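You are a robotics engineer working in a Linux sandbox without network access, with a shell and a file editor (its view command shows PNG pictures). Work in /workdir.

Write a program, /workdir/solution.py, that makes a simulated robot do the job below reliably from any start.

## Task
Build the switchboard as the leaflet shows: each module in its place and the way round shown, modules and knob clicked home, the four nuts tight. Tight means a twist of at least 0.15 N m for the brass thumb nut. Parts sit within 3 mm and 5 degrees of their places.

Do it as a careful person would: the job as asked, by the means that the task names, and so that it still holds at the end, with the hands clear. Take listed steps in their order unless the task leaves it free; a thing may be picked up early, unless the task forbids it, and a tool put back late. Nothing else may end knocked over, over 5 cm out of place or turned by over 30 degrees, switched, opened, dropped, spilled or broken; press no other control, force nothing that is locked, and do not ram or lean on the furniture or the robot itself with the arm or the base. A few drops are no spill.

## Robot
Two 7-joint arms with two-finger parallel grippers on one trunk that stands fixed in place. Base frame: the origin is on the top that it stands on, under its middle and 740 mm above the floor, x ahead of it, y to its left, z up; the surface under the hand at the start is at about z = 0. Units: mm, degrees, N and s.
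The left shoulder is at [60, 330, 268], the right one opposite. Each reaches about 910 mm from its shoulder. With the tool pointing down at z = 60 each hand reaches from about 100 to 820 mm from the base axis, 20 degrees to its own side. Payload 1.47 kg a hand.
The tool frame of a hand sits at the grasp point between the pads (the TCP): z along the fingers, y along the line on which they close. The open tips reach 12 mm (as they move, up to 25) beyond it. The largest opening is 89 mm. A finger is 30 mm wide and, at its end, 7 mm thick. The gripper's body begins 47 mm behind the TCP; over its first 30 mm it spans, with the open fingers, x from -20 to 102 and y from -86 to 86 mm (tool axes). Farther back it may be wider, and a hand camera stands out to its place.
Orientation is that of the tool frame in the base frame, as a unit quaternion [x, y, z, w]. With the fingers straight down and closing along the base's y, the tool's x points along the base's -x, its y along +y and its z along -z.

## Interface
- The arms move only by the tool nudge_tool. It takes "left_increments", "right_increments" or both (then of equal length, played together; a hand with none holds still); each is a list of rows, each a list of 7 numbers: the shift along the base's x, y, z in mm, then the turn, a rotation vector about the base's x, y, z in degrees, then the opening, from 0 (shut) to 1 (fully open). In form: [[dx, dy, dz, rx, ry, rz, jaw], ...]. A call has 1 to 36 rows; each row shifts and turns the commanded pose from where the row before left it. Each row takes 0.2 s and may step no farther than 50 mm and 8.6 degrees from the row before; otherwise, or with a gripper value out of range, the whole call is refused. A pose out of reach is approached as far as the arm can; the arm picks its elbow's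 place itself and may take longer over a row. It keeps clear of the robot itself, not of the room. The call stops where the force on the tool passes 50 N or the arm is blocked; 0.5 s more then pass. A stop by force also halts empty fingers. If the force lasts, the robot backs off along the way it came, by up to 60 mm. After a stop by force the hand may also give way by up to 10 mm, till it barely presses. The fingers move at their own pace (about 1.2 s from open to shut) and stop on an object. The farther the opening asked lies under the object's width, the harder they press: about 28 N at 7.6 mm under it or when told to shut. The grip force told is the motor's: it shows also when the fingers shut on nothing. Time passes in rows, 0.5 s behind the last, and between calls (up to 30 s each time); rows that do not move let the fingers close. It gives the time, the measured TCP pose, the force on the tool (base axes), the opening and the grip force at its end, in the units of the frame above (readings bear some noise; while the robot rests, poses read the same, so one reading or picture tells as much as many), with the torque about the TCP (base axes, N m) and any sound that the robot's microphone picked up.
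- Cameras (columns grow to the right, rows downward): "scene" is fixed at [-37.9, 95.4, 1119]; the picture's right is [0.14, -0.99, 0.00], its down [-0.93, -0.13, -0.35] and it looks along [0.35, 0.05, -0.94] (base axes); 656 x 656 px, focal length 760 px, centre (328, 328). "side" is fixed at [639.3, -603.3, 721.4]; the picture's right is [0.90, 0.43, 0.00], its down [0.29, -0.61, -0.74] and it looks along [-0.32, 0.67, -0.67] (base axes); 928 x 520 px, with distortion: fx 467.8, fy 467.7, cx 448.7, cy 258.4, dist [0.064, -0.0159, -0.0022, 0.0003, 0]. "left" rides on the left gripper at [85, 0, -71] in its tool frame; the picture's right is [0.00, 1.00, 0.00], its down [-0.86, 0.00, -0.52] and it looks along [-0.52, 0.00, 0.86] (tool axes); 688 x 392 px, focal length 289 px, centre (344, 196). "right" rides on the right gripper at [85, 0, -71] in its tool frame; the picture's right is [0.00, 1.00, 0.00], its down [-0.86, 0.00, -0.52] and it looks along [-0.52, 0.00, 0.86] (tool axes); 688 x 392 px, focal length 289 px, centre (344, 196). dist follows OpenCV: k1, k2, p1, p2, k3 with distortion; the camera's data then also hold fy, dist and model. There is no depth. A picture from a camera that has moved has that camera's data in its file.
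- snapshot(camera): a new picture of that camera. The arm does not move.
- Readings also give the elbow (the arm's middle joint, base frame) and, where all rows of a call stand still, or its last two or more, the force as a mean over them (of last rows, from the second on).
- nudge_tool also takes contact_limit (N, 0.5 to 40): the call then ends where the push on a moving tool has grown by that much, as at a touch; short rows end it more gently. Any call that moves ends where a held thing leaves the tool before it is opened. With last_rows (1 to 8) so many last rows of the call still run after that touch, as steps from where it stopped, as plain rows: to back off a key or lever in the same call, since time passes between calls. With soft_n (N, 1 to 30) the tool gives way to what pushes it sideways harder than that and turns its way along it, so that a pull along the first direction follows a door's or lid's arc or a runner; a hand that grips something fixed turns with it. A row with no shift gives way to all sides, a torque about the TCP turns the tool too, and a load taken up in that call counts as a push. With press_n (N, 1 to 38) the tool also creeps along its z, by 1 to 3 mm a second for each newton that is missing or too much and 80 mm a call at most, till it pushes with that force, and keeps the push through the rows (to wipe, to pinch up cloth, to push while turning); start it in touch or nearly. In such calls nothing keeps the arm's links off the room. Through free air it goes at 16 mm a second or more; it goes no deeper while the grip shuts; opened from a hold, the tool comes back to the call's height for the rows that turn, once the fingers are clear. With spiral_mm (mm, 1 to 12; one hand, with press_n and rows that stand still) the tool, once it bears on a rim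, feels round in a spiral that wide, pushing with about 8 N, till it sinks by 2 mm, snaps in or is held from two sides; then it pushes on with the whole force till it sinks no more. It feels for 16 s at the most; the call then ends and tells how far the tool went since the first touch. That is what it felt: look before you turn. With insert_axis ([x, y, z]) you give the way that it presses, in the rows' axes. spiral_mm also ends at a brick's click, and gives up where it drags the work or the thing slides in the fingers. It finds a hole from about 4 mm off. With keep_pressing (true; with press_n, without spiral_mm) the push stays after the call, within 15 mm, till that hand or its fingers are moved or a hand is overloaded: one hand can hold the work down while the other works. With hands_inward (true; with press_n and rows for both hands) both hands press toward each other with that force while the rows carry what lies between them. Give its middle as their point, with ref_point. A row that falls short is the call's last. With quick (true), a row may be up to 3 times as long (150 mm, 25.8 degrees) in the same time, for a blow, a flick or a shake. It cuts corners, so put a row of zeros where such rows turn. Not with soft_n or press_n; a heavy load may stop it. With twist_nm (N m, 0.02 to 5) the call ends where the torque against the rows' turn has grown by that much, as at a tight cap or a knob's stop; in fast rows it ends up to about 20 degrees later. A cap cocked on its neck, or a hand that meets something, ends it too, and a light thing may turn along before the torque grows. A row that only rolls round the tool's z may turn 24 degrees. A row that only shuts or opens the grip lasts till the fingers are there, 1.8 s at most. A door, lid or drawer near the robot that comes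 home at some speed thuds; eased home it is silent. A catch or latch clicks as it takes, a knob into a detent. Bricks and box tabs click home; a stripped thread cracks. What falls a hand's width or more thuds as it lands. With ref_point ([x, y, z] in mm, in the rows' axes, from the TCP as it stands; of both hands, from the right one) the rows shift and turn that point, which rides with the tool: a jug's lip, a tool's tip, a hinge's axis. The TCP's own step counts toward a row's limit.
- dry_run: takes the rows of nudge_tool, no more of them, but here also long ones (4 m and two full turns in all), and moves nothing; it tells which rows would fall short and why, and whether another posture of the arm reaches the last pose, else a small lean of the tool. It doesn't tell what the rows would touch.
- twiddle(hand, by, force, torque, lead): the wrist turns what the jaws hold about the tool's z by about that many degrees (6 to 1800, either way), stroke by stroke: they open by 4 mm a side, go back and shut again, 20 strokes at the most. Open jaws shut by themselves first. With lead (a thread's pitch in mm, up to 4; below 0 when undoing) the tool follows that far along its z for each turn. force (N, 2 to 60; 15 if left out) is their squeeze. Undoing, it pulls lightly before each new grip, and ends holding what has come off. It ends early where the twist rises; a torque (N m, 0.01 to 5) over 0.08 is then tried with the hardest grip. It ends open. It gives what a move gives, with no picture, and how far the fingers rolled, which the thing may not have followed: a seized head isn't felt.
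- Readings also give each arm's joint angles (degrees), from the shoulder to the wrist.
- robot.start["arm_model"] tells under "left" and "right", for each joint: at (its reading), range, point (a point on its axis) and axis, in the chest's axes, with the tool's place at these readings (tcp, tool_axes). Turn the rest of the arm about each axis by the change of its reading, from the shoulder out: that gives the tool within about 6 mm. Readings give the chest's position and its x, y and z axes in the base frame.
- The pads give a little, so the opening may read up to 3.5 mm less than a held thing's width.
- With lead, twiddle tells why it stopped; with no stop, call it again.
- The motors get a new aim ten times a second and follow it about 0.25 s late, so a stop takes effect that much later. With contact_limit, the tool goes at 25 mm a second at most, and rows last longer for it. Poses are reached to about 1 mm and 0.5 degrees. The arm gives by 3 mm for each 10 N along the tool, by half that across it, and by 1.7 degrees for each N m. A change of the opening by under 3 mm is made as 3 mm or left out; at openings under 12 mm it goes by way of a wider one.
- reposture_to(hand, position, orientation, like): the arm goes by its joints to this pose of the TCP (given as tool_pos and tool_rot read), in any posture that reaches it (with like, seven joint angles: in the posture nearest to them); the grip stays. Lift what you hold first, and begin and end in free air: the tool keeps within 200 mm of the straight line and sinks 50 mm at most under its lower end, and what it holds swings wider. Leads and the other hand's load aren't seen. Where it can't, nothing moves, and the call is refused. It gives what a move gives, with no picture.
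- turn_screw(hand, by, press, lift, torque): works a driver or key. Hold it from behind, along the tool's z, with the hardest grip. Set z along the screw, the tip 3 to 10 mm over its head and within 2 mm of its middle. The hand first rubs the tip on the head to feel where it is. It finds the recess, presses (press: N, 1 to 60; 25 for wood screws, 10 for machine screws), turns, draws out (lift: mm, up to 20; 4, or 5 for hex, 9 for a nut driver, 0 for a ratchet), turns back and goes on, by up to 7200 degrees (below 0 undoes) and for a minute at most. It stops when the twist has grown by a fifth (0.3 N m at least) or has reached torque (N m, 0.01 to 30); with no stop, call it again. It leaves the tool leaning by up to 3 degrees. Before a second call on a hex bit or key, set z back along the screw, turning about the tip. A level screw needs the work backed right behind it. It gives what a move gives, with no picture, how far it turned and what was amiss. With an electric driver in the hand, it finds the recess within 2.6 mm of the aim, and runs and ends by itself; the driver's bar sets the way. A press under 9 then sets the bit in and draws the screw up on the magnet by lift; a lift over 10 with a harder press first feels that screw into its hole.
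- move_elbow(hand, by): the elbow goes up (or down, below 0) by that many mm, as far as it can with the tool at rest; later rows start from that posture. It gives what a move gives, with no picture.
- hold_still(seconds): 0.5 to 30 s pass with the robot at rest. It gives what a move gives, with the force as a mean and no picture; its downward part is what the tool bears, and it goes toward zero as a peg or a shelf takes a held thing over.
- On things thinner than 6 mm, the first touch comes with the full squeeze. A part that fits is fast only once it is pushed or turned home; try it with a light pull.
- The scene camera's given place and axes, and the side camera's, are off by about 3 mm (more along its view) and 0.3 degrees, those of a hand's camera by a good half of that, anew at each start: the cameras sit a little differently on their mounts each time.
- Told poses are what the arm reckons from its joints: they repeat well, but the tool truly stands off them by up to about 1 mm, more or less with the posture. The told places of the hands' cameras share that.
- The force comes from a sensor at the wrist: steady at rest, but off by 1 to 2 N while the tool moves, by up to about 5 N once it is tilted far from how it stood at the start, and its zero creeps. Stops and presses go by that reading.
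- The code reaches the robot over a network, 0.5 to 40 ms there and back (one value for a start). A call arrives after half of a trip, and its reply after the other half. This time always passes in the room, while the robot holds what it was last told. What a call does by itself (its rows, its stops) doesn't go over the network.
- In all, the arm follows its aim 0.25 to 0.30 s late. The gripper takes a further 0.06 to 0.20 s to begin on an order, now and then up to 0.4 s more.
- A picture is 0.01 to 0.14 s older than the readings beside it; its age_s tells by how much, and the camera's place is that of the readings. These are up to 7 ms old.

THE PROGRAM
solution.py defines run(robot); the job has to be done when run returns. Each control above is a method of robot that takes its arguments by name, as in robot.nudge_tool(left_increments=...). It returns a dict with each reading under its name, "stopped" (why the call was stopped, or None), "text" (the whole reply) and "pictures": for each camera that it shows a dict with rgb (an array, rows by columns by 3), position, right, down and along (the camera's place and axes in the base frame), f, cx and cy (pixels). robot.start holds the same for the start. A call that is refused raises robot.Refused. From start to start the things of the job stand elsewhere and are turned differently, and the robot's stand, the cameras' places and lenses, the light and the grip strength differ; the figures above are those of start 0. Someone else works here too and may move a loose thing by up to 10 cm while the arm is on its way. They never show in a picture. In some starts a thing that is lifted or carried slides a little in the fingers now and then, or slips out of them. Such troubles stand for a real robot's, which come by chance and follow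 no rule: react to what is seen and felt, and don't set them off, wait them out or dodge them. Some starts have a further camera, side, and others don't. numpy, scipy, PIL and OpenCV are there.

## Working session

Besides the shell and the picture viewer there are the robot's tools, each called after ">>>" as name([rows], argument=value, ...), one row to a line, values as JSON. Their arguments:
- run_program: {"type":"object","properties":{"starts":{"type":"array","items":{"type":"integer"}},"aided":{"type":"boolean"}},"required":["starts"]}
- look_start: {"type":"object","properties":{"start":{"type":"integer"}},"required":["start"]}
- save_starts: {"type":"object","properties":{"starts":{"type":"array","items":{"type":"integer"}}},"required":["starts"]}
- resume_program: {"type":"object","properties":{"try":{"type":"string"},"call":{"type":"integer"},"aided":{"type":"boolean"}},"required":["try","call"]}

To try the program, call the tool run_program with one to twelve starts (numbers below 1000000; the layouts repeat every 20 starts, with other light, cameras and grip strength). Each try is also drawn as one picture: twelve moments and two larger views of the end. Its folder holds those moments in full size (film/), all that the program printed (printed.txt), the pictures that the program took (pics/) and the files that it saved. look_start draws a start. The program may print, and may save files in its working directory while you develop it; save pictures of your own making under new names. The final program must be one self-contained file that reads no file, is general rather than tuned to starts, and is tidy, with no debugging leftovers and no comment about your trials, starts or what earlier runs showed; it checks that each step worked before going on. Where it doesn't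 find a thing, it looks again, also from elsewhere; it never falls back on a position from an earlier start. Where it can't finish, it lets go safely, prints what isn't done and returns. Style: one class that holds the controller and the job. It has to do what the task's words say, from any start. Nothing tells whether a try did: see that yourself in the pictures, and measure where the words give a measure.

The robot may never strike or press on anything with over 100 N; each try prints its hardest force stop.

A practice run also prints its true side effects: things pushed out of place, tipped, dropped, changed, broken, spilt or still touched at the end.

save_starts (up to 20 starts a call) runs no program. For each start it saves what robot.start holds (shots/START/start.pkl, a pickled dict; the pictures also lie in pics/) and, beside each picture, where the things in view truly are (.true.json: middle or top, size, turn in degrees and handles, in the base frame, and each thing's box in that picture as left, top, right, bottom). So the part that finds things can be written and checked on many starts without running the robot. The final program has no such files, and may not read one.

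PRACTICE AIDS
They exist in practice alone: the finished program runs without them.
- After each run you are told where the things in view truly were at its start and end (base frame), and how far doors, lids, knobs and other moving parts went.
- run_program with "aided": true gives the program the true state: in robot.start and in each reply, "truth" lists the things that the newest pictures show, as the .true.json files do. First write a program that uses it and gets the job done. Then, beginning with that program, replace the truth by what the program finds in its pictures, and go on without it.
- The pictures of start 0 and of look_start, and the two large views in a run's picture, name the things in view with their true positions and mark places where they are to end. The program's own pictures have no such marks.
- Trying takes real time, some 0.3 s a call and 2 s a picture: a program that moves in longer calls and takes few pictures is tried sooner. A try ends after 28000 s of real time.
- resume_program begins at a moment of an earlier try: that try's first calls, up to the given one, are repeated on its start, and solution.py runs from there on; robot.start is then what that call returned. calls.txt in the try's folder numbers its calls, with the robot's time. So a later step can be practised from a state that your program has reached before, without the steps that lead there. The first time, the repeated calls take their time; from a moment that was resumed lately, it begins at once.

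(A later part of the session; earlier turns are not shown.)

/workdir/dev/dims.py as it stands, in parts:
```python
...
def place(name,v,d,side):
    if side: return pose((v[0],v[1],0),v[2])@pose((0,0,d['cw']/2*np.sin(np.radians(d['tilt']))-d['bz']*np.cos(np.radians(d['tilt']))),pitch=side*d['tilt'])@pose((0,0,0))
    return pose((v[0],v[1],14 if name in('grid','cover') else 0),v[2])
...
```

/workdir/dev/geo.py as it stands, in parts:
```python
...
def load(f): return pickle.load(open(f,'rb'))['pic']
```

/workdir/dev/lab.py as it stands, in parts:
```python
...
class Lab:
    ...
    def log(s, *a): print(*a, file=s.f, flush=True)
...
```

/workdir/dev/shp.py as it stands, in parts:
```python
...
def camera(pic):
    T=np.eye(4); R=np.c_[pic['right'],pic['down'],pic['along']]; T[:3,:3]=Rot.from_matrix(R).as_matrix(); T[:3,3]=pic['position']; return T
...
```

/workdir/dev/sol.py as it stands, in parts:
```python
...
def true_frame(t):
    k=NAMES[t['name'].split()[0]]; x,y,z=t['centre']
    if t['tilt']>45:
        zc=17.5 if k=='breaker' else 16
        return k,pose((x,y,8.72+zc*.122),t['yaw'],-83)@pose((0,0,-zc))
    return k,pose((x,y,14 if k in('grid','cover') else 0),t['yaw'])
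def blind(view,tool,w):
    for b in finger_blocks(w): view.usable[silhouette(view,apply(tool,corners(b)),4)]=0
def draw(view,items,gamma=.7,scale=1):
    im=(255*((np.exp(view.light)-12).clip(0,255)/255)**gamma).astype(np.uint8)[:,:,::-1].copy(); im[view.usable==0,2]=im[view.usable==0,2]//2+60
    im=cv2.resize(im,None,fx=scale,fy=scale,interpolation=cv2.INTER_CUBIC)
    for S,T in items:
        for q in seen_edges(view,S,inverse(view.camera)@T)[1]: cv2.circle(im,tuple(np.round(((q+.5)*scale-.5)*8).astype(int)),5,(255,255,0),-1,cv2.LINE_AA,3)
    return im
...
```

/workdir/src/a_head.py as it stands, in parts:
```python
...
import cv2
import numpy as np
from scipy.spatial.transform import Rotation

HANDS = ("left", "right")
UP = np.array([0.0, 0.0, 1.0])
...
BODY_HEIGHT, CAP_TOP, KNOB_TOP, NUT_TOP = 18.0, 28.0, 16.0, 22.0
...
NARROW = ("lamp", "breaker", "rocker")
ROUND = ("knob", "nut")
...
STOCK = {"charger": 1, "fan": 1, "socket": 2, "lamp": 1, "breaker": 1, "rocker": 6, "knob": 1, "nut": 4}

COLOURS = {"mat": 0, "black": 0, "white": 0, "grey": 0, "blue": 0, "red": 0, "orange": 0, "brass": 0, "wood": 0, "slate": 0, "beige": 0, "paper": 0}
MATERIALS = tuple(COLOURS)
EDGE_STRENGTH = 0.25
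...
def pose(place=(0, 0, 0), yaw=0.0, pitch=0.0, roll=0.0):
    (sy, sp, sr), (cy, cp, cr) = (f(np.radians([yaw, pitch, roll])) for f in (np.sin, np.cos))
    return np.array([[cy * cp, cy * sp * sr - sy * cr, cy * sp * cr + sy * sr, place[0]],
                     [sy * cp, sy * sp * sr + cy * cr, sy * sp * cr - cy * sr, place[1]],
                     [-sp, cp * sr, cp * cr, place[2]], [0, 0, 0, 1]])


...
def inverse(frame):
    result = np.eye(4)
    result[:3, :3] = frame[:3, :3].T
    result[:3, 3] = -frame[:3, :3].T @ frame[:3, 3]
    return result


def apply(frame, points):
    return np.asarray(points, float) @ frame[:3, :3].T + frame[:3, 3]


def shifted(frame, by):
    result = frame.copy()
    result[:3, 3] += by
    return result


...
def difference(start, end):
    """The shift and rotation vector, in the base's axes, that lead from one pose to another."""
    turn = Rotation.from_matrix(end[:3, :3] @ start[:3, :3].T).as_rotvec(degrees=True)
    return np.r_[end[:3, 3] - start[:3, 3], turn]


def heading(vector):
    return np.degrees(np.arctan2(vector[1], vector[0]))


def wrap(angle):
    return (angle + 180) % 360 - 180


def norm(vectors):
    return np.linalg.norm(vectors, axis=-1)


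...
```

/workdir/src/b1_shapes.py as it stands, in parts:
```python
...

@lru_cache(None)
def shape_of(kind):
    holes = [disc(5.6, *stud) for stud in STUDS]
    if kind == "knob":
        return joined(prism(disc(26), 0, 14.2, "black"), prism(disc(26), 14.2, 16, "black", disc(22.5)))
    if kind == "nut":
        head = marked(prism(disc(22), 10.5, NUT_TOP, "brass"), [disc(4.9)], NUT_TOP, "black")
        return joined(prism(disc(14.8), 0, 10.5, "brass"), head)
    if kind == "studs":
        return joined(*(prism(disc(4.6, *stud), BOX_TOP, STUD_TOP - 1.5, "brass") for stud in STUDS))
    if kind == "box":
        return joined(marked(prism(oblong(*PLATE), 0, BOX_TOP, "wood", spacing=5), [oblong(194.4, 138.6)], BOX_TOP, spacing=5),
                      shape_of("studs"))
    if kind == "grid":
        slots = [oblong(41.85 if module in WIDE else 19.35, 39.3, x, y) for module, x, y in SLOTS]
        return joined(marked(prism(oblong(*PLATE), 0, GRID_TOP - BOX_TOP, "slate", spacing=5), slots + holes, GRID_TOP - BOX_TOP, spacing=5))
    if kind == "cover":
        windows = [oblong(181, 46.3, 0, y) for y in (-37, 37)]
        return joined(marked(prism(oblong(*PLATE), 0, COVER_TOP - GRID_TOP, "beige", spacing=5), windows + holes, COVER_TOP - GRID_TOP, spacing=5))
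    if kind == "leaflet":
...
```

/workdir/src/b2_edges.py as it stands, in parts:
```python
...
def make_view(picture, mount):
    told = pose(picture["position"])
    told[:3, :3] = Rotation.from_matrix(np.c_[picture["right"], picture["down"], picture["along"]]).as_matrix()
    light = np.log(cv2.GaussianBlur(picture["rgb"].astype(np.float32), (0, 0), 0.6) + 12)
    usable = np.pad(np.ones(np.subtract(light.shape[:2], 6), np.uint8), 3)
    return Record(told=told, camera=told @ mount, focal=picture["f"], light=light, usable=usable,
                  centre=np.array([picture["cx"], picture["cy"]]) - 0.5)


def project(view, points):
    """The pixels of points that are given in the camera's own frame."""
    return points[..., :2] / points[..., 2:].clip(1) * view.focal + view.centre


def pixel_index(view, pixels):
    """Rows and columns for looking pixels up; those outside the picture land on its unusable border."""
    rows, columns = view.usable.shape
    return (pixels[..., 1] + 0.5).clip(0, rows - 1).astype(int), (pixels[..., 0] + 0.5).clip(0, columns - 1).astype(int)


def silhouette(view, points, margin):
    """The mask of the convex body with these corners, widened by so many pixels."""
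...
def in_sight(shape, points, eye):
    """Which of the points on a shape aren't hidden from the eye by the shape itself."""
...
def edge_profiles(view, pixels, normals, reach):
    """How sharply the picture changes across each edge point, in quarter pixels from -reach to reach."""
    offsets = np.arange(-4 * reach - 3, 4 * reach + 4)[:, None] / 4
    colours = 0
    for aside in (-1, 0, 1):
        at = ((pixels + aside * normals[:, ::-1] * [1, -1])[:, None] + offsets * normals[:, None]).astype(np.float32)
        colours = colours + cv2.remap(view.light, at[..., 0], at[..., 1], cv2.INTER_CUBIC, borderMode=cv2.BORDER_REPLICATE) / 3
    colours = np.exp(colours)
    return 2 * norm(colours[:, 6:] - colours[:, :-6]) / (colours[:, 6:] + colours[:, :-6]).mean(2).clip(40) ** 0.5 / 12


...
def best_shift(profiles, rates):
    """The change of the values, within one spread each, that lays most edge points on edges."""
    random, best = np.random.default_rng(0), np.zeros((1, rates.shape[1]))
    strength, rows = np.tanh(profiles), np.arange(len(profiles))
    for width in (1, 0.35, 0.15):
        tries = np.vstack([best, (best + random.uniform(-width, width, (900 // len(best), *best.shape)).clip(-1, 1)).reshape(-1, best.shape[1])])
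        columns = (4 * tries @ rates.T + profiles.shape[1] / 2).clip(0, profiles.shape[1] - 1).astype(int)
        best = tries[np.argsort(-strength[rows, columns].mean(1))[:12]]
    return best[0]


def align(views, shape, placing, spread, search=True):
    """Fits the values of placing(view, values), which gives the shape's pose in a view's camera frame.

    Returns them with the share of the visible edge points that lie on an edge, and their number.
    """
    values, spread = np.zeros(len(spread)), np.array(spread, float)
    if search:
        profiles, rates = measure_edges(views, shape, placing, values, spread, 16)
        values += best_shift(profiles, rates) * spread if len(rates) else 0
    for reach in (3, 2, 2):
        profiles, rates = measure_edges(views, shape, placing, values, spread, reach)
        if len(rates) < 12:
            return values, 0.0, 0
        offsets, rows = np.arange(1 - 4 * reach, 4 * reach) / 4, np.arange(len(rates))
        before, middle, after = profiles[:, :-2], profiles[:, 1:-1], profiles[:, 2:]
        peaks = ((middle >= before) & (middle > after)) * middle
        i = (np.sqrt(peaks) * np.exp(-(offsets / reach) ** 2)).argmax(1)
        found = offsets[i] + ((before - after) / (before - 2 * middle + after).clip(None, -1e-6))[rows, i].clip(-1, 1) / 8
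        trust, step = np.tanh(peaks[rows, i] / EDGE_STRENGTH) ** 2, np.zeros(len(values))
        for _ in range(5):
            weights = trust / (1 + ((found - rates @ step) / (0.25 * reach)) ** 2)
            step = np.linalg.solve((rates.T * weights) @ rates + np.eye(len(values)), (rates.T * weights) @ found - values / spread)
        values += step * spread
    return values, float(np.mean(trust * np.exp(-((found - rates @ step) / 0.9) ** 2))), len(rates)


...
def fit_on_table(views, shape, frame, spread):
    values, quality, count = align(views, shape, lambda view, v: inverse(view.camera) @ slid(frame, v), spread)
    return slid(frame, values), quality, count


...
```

```bash
cd /workdir && python3 - <<'E'
s=open('/workdir/src/a_head.py').read()
i=s.index('COLOURS = '); j=s.index('\n\n\n# -----')
s=s[:i]+'''# How each material differs from the green mat around it, as the mean and the spread of three
# logarithms: red against blue, green against both, and brightness.
COLOURS = {"black": ((0.06, -0.12, -0.9), (0.08, 0.07, 0.5)), "white": ((0.11, -0.15, 0.6), (0.045, 0.04, 0.4)),
           "grey": ((0.0, -0.15, 0.1), (0.04, 0.04, 0.35)), "blue": ((-0.52, -0.13, 0.05), (0.13, 0.05, 0.45)),
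           "red": ((1.0, -0.44, -0.4), (0.38, 0.15, 0.5)), "orange": ((1.3, -0.05, -0.3), (0.35, 0.1, 0.5)),
           "brass": ((1.2, 0.15, 0.0), (0.35, 0.15, 0.7)), "wood": ((0.6, -0.16, -0.35), (0.18, 0.07, 0.55)),
           "beige": ((0.34, -0.1, 0.7), (0.07, 0.04, 0.3))}
MATERIALS = tuple(COLOURS)'''+s[j:]
s=s.replace('import numpy as np\n','import numpy as np\nfrom scipy.spatial import ConvexHull\n')
open('/workdir/src/a_head.py','w').write(s)
s=open('/workdir/src/b1_shapes.py').read()
s=s.replace('"slate"','"grey"').replace('"paper"','"white"')
s+='''

@lru_cache(None)
def rests_of(kind):
    """The poses in which a part can lie on the table, its middle over the origin; upright comes first."""
    points = shape_of(kind).corners
    middle, planes, rests = middle_of(kind), ConvexHull(points).equations, []
    downs = [-UP, (-1, 0, 0), UP] + ([] if kind in ROUND else [(1, 0, 0), (0, 1, 0), (0, -1, 0)])
    for down in downs:
        plane = planes[np.argmax((planes[:, :3] @ down) / -(planes[:, :3] @ middle + planes[:, 3]))]
        rest = pose()
        rest[:3, :3] = Rotation.align_vectors([-UP], [plane[:3]])[0].as_matrix()
        rests.append(shifted(rest, [*-apply(rest, middle)[:2], -plane[3]]))
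    return rests


def middle_of(kind):
    return UP * {"knob": KNOB_TOP / 2, "nut": 13, "box": 0, "grid": 0, "cover": 0}.get(kind, 16)
'''
open('/workdir/src/b1_shapes.py','w').write(s)
s=open('/workdir/src/b2_edges.py').read()
s=s.replace('''    light = np.log(cv2.GaussianBlur(picture["rgb"].astype(np.float32), (0, 0), 0.6) + 12)
    usable = np.pad(np.ones(np.subtract(light.shape[:2], 6), np.uint8), 3)
    return Record(told=told, camera=told @ mount, focal=picture["f"], light=light, usable=usable,''','''    rgb = cv2.GaussianBlur(picture["rgb"].astype(np.float32), (0, 0), 0.7)
    usable = np.pad(np.ones(np.subtract(rgb.shape[:2], 6), np.uint8), 3)
    return Record(camera=told @ mount, focal=picture["f"], rgb=rgb, usable=usable,''')
s=s.replace('view.light','view.rgb').replace('''    colours = np.exp(colours)
    return 2 * norm(colours[:, 6:] - colours[:, :-6]) / (colours[:, 6:] + colours[:, :-6]).mean(2).clip(40) ** 0.5 / 12''','''    return norm(colours[:, 6:] - colours[:, :-6]) / np.sqrt(4 * colours[:, 3:-3].mean(2).clip(8) + 50)''')
s=s.replace('np.tanh(profiles)','np.tanh(profiles / 3)').replace(' / EDGE_STRENGTH','')
open('/workdir/src/b2_edges.py','w').write(s)
s=open('/workdir/dev/sol.py').read()
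s=s.replace('(np.exp(view.light)-12)','view.rgb'); open('/workdir/dev/sol.py','w').write(s)
E
cat > src/b3_colours.py <<'E'


# ---------------------------------------------------------------- finding things by their colours

def colour_features(view):
    return np.log(view.rgb + 4) @ np.float32([[1, -0.5, 1 / 3], [0, 1, 1 / 3], [-1, -0.5, 1 / 3]])


def mat_colour(view):
    """The hue that the mat has in this camera: that of the greenest large part of the picture."""
    hues = colour_features(view)[::3, ::3, :2].reshape(-1, 2)
    return np.median(hues[hues[:, 1] > np.percentile(hues[:, 1], 93) - 0.05], axis=0)


def weigh_colours(view, hue):
    """Adds where the mat is seen, and for each material how much each pixel speaks for it, from -1 to 1."""
    def spread_out(values):
        small = cv2.resize(values, None, fx=1 / 8, fy=1 / 8, interpolation=cv2.INTER_AREA)
        return cv2.resize(cv2.GaussianBlur(small, (0, 0), 4), values.shape[::-1])

    features = colour_features(view) - np.float32([*hue, 0])
    mat = 1 / (1 + np.square(features[..., :2] / np.float32([0.11, 0.07])).sum(2) ** 3)
    weights = mat * view.usable + np.float32(1e-4)
    features[..., 2] -= spread_out(weights * features[..., 2]) / spread_out(weights)
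    view.mat = cv2.morphologyEx((mat > 0.5) * view.usable, cv2.MORPH_OPEN, np.ones((7, 7), np.uint8))
    view.foreign, view.evidence = mat < 0.5, np.empty((len(COLOURS), *mat.shape), np.float32)
    for layer, (mean, spread) in zip(view.evidence, COLOURS.values()):
        misfit = np.square((features - np.float32(mean)) / np.float32(spread)).sum(2)
        layer[:] = (1 - mat) * (1.2 / (1 + (misfit / 8) ** 2) - 0.2) - mat
    view.open = view.usable.copy()


def on_level(view, pixels, height):
    """Where the rays through these pixels meet a level; rays that don't are taken very far."""
    rays = np.c_[(pixels - view.centre) / view.focal, np.ones(len(pixels))] @ view.camera[:3, :3].T
    return view.camera[:3, 3] + rays * (height - view.camera[2, 3]) / rays[:, 2:].clip(None, -1e-3)


def support(views, faces, frames):
    """For a shape at each of many poses: the summed evidence under its faces, and their pixels in view and in all."""
    result = np.zeros((3, len(frames)))
    for view in views:
        seen = (inverse(view.camera) @ frames).astype(np.float32)
        turn = seen[:, :3, :3].transpose(0, 2, 1)
        points = faces[:, :3].astype(np.float32) @ turn + seen[:, None, :3, 3]
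        facing = -(points * (faces[:, 3:6].astype(np.float32) @ turn)).sum(2)
        areas = faces[:, 6] * facing.clip(0) * view.focal ** 2 / points[..., 2].clip(60) ** 3
        index = pixel_index(view, project(view, points))
        counted = areas * view.open[index]
        result += [(counted * view.evidence[(faces[:, 7].astype(int), *index)]).sum(1), counted.sum(1), areas.sum(1)]
    return result


def placed(rest, places):
    """A rest pose brought to many places on the table, each given as x, y and yaw."""
    frames = np.tile(np.eye(4), (len(places), 1, 1))
    frames[:, :3, :3] = Rotation.from_euler("z", places[:, 2:], degrees=True).as_matrix()
    frames[:, :2, 3] = places[:, :2]
    return frames @ rest


def climb(views, shape, rest, places, steps, keep):
    """Moves each guess toward better support, in ever smaller steps, and keeps the best of them."""
    faces = shape.faces[:260] * np.r_[np.ones(6), max(1, len(shape.faces) / 260), 1]
    moves = np.vstack([np.zeros(3), np.eye(3), -np.eye(3)]) * steps
    for scale in (1, 1, 0.6, 0.4, 0.25, 0.15):
        tries = places[:, None] + scale * moves
        scores = support(views, faces, placed(rest, tries.reshape(-1, 3)))[0].reshape(len(places), -1)
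        order = np.argsort(-scores.max(1))[:max(keep, len(places) * 2 // 3)]
        places, best = tries[order, scores[order].argmax(1)], scores[order].max(1)
    return list(zip(best, placed(rest, places)))


def judged(views, kind, frame, spread):
    """A thing fitted to its edges, with how well its colours and its edges bear it out."""
    shape, totals = shape_of(kind), np.zeros(3)
    frame, quality, _ = fit_on_table(views, shape, frame, spread)
    for view in views:
        eye = apply(inverse(frame), view.camera[:3, 3])
        faces = shape.faces[((eye - shape.faces[:, :3]) * shape.faces[:, 3:6]).sum(1) > 0]
        totals += support([view], faces[in_sight(shape, faces[:, :3], eye)], frame[None])[:, 0]
    return Record(kind=kind, frame=frame, quality=quality, match=totals[0] / (totals[1] + 1),
                  shown=totals[1] / (totals[2] + 1), score=totals[0] * (0.3 + quality))


def recognise(views, place, height=0.0):
    """The small part that best explains what the views show at this place."""
    guesses = []
    for kind in STOCK:
        for number, rest in enumerate(rests_of(kind)):
            usual = number == 0 or (kind in NARROW and number in (1, 3))
            yaws = [0] if kind in ROUND and number != 1 else range(0, 360, 30)
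            found = climb(views, shape_of(kind), shifted(rest, UP * height), np.array([[*place[:2], yaw] for yaw in yaws]), (5, 5, 12), 2)
            guesses += [(score * (1 if usual else 0.9), kind, frame, usual) for score, frame in found]
    guesses.sort(key=lambda guess: -guess[0])
    things, tried = [], []
    for score, kind, frame, usual in guesses[:8]:
        turns = (0,) if kind in ROUND else (0, 180) if kind in NARROW else (0, 90, 180, 270)
        for variant in (frame @ pose(yaw=turn) for turn in turns if score > 0.8 * guesses[0][0]):
            if not any(kind == other and norm(difference(variant, known)) < 8 for other, known in tried):
                tried.append((kind, variant))
                things.append(judged(views, kind, variant, (2, 2, 4)))
                things[-1].score *= 1 if usual else 0.9
    return max(things, key=lambda thing: thing.score, default=None)


def find_large(views, kind, height, xs, ys, yaws):
    """The box, a plate or the leaflet, searched for at all these places and turns."""
    shape, rest, places = shape_of(kind), pose(UP * height), np.array(list(product(xs, ys, yaws)), float)
    coarse = np.concatenate([support(views, shape.faces[:120], placed(rest, some))[0]
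                             for some in np.array_split(places, len(places) // 1000 + 1)])
    found = climb(views, shape, rest, places[np.argsort(-coarse)[:16]], (12, 12, 6), 3)
    turns = (0, 180) if kind == "grid" else (0,)
    return max((judged(views, kind, frame @ pose(yaw=turn), (5, 5, 2)) for _, frame in found for turn in turns),
               key=lambda thing: thing.score)


def blobs(view, farthest):
    """The places on the table of what is in view, not the mat and not yet explained; the largest first."""
    spots = cv2.morphologyEx(view.foreign * view.open, cv2.MORPH_OPEN, np.ones((5, 5), np.uint8))
    _, _, stats, pixels = cv2.connectedComponentsWithStats(spots)
    places = on_level(view, pixels[1:], 12)
    ranges = norm(places - view.camera[:3, 3])
    areas = stats[1:, cv2.CC_STAT_AREA] * (apply(inverse(view.camera), places)[:, 2] / view.focal) ** 3 * view.focal / ranges
    return [places[i] for i in np.argsort(-areas) if areas[i] > 170 and ranges[i] < farthest]
E
cat > dev/t4.py <<'E'
from sol import *
mounts=pickle.load(open('mounts.pkl','rb')); ims=[]
for fi,f in enumerate(sorted(mounts)):
    d=pickle.load(open(f,'rb')); things=[true_frame(t) for t in d['truth']]; t0=time.time()
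    hue={h:mat_colour(make_view(d['start'][h],np.eye(4))) for h in HANDS} if 'start' in d else None
    vs=[]
    for v in d['views']:
        if v['tag']!='survey': continue
        w=make_view(v['pic'],np.eye(4)); blind(w,v['tool'],89); weigh_colours(w,hue[v['hand']] if hue else mat_colour(w)); vs.append(w)
        if hue and np.abs(hue[v['hand']]-mat_colour(w)).max()>.02: print('hue',hue[v['hand']],mat_colour(w))
    P=np.vstack([on_level(w,np.argwhere(w.mat)[::7,::-1],0) for w in vs]); lo,hi=np.percentile(P,[.02,99.98],axis=0); t1=time.time()
    s=f"{f.split('/')[-2]} table {lo[:2].round()} {hi[:2].round()} "
    L=find_large(vs,'leaflet',0,range(500,640,25),np.arange(lo[1]+200,hi[1]-200,25),[0]); s+=f"leaf {L.frame[:2,3].round()} {heading(L.frame[:,0]):.1f} m{L.match:.2f} q{L.quality:.2f} | "
    for w in vs: w.open[silhouette(w,apply(L.frame,shape_of('leaflet').corners),6)]=0
    for w in vs:
        m=np.zeros_like(w.open); cv2.fillConvexPoly(m,cv2.convexHull(cv2.findNonZero(w.mat)),1); w.open&=m
    for k in('box','cover','grid'):
        r=find_large(vs,k,0 if k=='box' else 14,range(100,560,30),np.arange(lo[1]+80,hi[1]-80,30),range(0,180,20)); T=[t[1] for t in things if t[0]==k][0]; e=difference(T,r.frame)[[0,1,5]]
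        if k!='grid': e[2]=wrap(2*e[2])/2
        s+=f"{k} {e.round(1)} m{r.match:.2f} q{r.quality:.2f} "
    print(s,round(t1-t0,1),round(time.time()-t1,1))
E
cd dev && python3 t4.py
```

```text
006_start21 table [  91. -410.] [682. 833.] leaf [567. 232.] 0.2 m0.69 q0.35 | box [ 0.3 -1.4  0.2] m0.83 q0.43 cover [ 0.7 -3.2  0.2] m0.94 q0.55 grid [ 0.9 -0.9 -0. ] m0.94 q0.62  0.8 3.0
006_start24 table [  91. -704.] [681. 535.] leaf [567. -84.] 1.1 m0.72 q0.45 | box [0.5 0.9 0.8] m0.78 q0.36 cover [ 2.6  0.4 -0.4] m0.93 q0.61 grid [-0.6  0.8  0.4] m0.91 q0.47  0.7 2.8
007_start110 table [  90. -504.] [678. 733.] leaf [567. 163.] -0.9 m0.66 q0.55 | box [-33.8  31.1 -89.7] m0.65 q0.29 cover [0.  0.2 0.1] m0.96 q0.59 grid [-1.9 -3.5  0.3] m0.89 q0.45  0.6 2.8
007_start13 table [  90. -402.] [679. 834.] leaf [568. 238.] 0.4 m0.68 q0.48 | box [ 0.8  2.1 -0.6] m0.77 q0.44 cover [ 1.4  1.9 -0.2] m0.94 q0.58 grid [ 0.6  0.6 -0.2] m0.90 q0.39  0.6 2.4
007_start2 table [  91. -406.] [679. 833.] leaf [572. 175.] 1.7 m0.65 q0.51 | box [-1.4 -2.  -0.3] m0.73 q0.50 cover [-0.5 -0.9  0.5] m0.96 q0.74 grid [-1.  -1.1 -0.2] m0.89 q0.57  0.7 2.4
007_start29 table [  90. -606.] [678. 632.] leaf [566.  29.] -0.6 m0.70 q0.42 | box [-2.6 -1.5 -0.2] m0.78 q0.44 cover [-3.1 -4.9 -0.5] m0.96 q0.57 grid [-1.8 -1.9  0.2] m0.92 q0.54  0.7 3.1
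007_start3 table [  89. -705.] [679. 534.] leaf [571. -66.] -0.5 m0.67 q0.52 | box [0.3 0.9 0.7] m0.79 q0.44 cover [-0.  -0.5  0.1] m0.94 q0.72 grid [0.4 0.5 0.4] m0.90 q0.53  0.7 2.6
007_start37 table [  90. -402.] [680. 829.] leaf [571. 231.] 0.7 m0.71 q0.62 | box [-1.7  3.5 -0.2] m0.67 q0.35 cover [-0.4  1.4 -0.1] m0.93 q0.61 grid [-0.1 -0.   0.4] m0.83 q0.31  0.7 2.5
007_start47 table [  92. -502.] [682. 737.] leaf [571. 136.] -2.9 m0.69 q0.41 | box [ 1.  -0.7  0.2] m0.74 q0.38 cover [ 1.5 -2.1 -0.1] m0.93 q0.40 grid [0.7 1.6 0.4] m0.88 q0.39  0.7 2.6
007_start55 table [  93. -404.] [681. 832.] leaf [570. 208.] -0.2 m0.72 q0.71 | box [-1.2 -1.6  0.8] m0.68 q0.35 cover [ 0.2  0.3 -0.2] m0.89 q0.61 grid [-1.6 -1.9  0.8] m0.85 q0.51  0.7 2.3
007_start72 table [  90. -404.] [679. 835.] leaf [563. 228.] 1.6 m0.68 q0.60 | box [ 0.  -0.4  0.6] m0.61 q0.35 cover [-0.8  0.2 -0.8] m0.90 q0.61 grid [-2.2 -2.7  0.1] m0.87 q0.39  0.7 2.4
007_start99 table [  91. -706.] [680. 534.] leaf [ 569. -111.] -0.2 m0.69 q0.66 | box [ 15.7 -33.6  84.4] m0.49 q0.12 cover [-1.   1.7 -0.4] m0.94 q0.54 grid [-0.6  0.1  0.5] m0.92 q0.44  0.7 2.8
```

```bash
cd /workdir && ls -la . src dev && wc -l src/*.py
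```

```text
.:
total 56
drwxr-xr-x  8 agent agent  4096 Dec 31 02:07 .
drwxr-xr-x 22 root  root   4096 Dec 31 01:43 ..
drwxr-xr-x  2 agent agent  4096 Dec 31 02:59 dev
drwxr-xr-x  2 agent agent  4096 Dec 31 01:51 pics
drwxr-xr-x 27 agent agent  4096 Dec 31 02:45 runs
drwxr-xr-x 22 agent agent  4096 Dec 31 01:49 shots
-rw-r--r--  1 agent agent 12712 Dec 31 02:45 solution.py
drwxr-xr-x  2 agent agent  4096 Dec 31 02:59 src
drwxr-xr-x  3 agent agent  4096 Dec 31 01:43 start0
-rw-r--r--  1 agent agent   447 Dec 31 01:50 tab.py

dev:
total 18448
drwxr-xr-x 2 agent agent     4096 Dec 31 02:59 .
drwxr-xr-x 8 agent agent     4096 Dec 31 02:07 ..
-rw-r--r-- 1 agent agent     2224 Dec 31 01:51 base.py
-rwxr-xr-x 1 agent agent      345 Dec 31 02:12 build.sh
-rw-r--r-- 1 agent agent     4325 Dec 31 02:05 dims.py
-rw-r--r-- 1 agent agent     3613 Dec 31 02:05 dims2.py
-rw-r--r-- 1 agent agent      359 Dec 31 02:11 dump.py
-rw-r--r-- 1 agent agent     1212 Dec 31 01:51 e1.py
-rw-r--r-- 1 agent agent     1631 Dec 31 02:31 e10.py
-rw-r--r-- 1 agent agent     1536 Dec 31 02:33 e11.py
-rw-r--r-- 1 agent agent     1813 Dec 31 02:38 e12.py
-rw-r--r-- 1 agent agent      498 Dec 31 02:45 e13.py
-rw-r--r-- 1 agent agent     1131 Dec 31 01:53 e2.py
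-rw-r--r-- 1 agent agent     1902 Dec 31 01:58 e3.py
-rw-r--r-- 1 agent agent     2348 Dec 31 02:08 e4.py
-rw-r--r-- 1 agent agent     1021 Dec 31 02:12 e5.py
-rw-r--r-- 1 agent agent     1799 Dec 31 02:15 e6.py
-rw-r--r-- 1 agent agent      267 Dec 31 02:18 e7.py
-rw-r--r-- 1 agent agent      842 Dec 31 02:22 e8.py
-rw-r--r-- 1 agent agent      773 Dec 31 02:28 e9.py
-rw-r--r-- 1 agent agent  8520045 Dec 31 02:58 feat.pkl
-rw-r--r-- 1 agent agent      875 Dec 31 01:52 geo.py
-rw-r--r-- 1 agent agent     1433 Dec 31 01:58 kin.py
-rw-r--r-- 1 agent agent     3219 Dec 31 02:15 lab.py
-rw-r--r-- 1 agent agent 10224021 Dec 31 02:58 labels.pkl
-rw-r--r-- 1 agent agent      760 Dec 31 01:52 mont.py
-rw-r--r-- 1 agent agent     4512 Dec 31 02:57 mounts.pkl
-rw-r--r-- 1 agent agent     1270 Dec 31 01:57 rect.py
-rw-r--r-- 1 agent agent     3931 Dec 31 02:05 shp.py
-rw-r--r-- 1 agent agent     1496 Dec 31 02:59 sol.py
-rw-r--r-- 1 agent agent      886 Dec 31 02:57 t1.py
-rw-r--r-- 1 agent agent     2194 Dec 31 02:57 t2.py
-rw-r--r-- 1 agent agent     1438 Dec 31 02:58 t3.py
-rw-r--r-- 1 agent agent     1604 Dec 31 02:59 t4.py

src:
total 48
drwxr-xr-x 2 agent agent 4096 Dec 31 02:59 .
drwxr-xr-x 8 agent agent 4096 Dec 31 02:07 ..
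-rw-r--r-- 1 agent agent 4273 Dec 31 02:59 a_head.py
-rw-r--r-- 1 agent agent 7694 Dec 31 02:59 b1_shapes.py
-rw-r--r-- 1 agent agent 7261 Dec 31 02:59 b2_edges.py
-rw-r--r-- 1 agent agent 7080 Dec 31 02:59 b3_colours.py
-rw-r--r-- 1 agent agent 5584 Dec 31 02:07 c_body.py
  111 src/a_head.py
  147 src/b1_shapes.py
  132 src/b2_edges.py
  125 src/b3_colours.py
  117 src/c_body.py
  632 total
```

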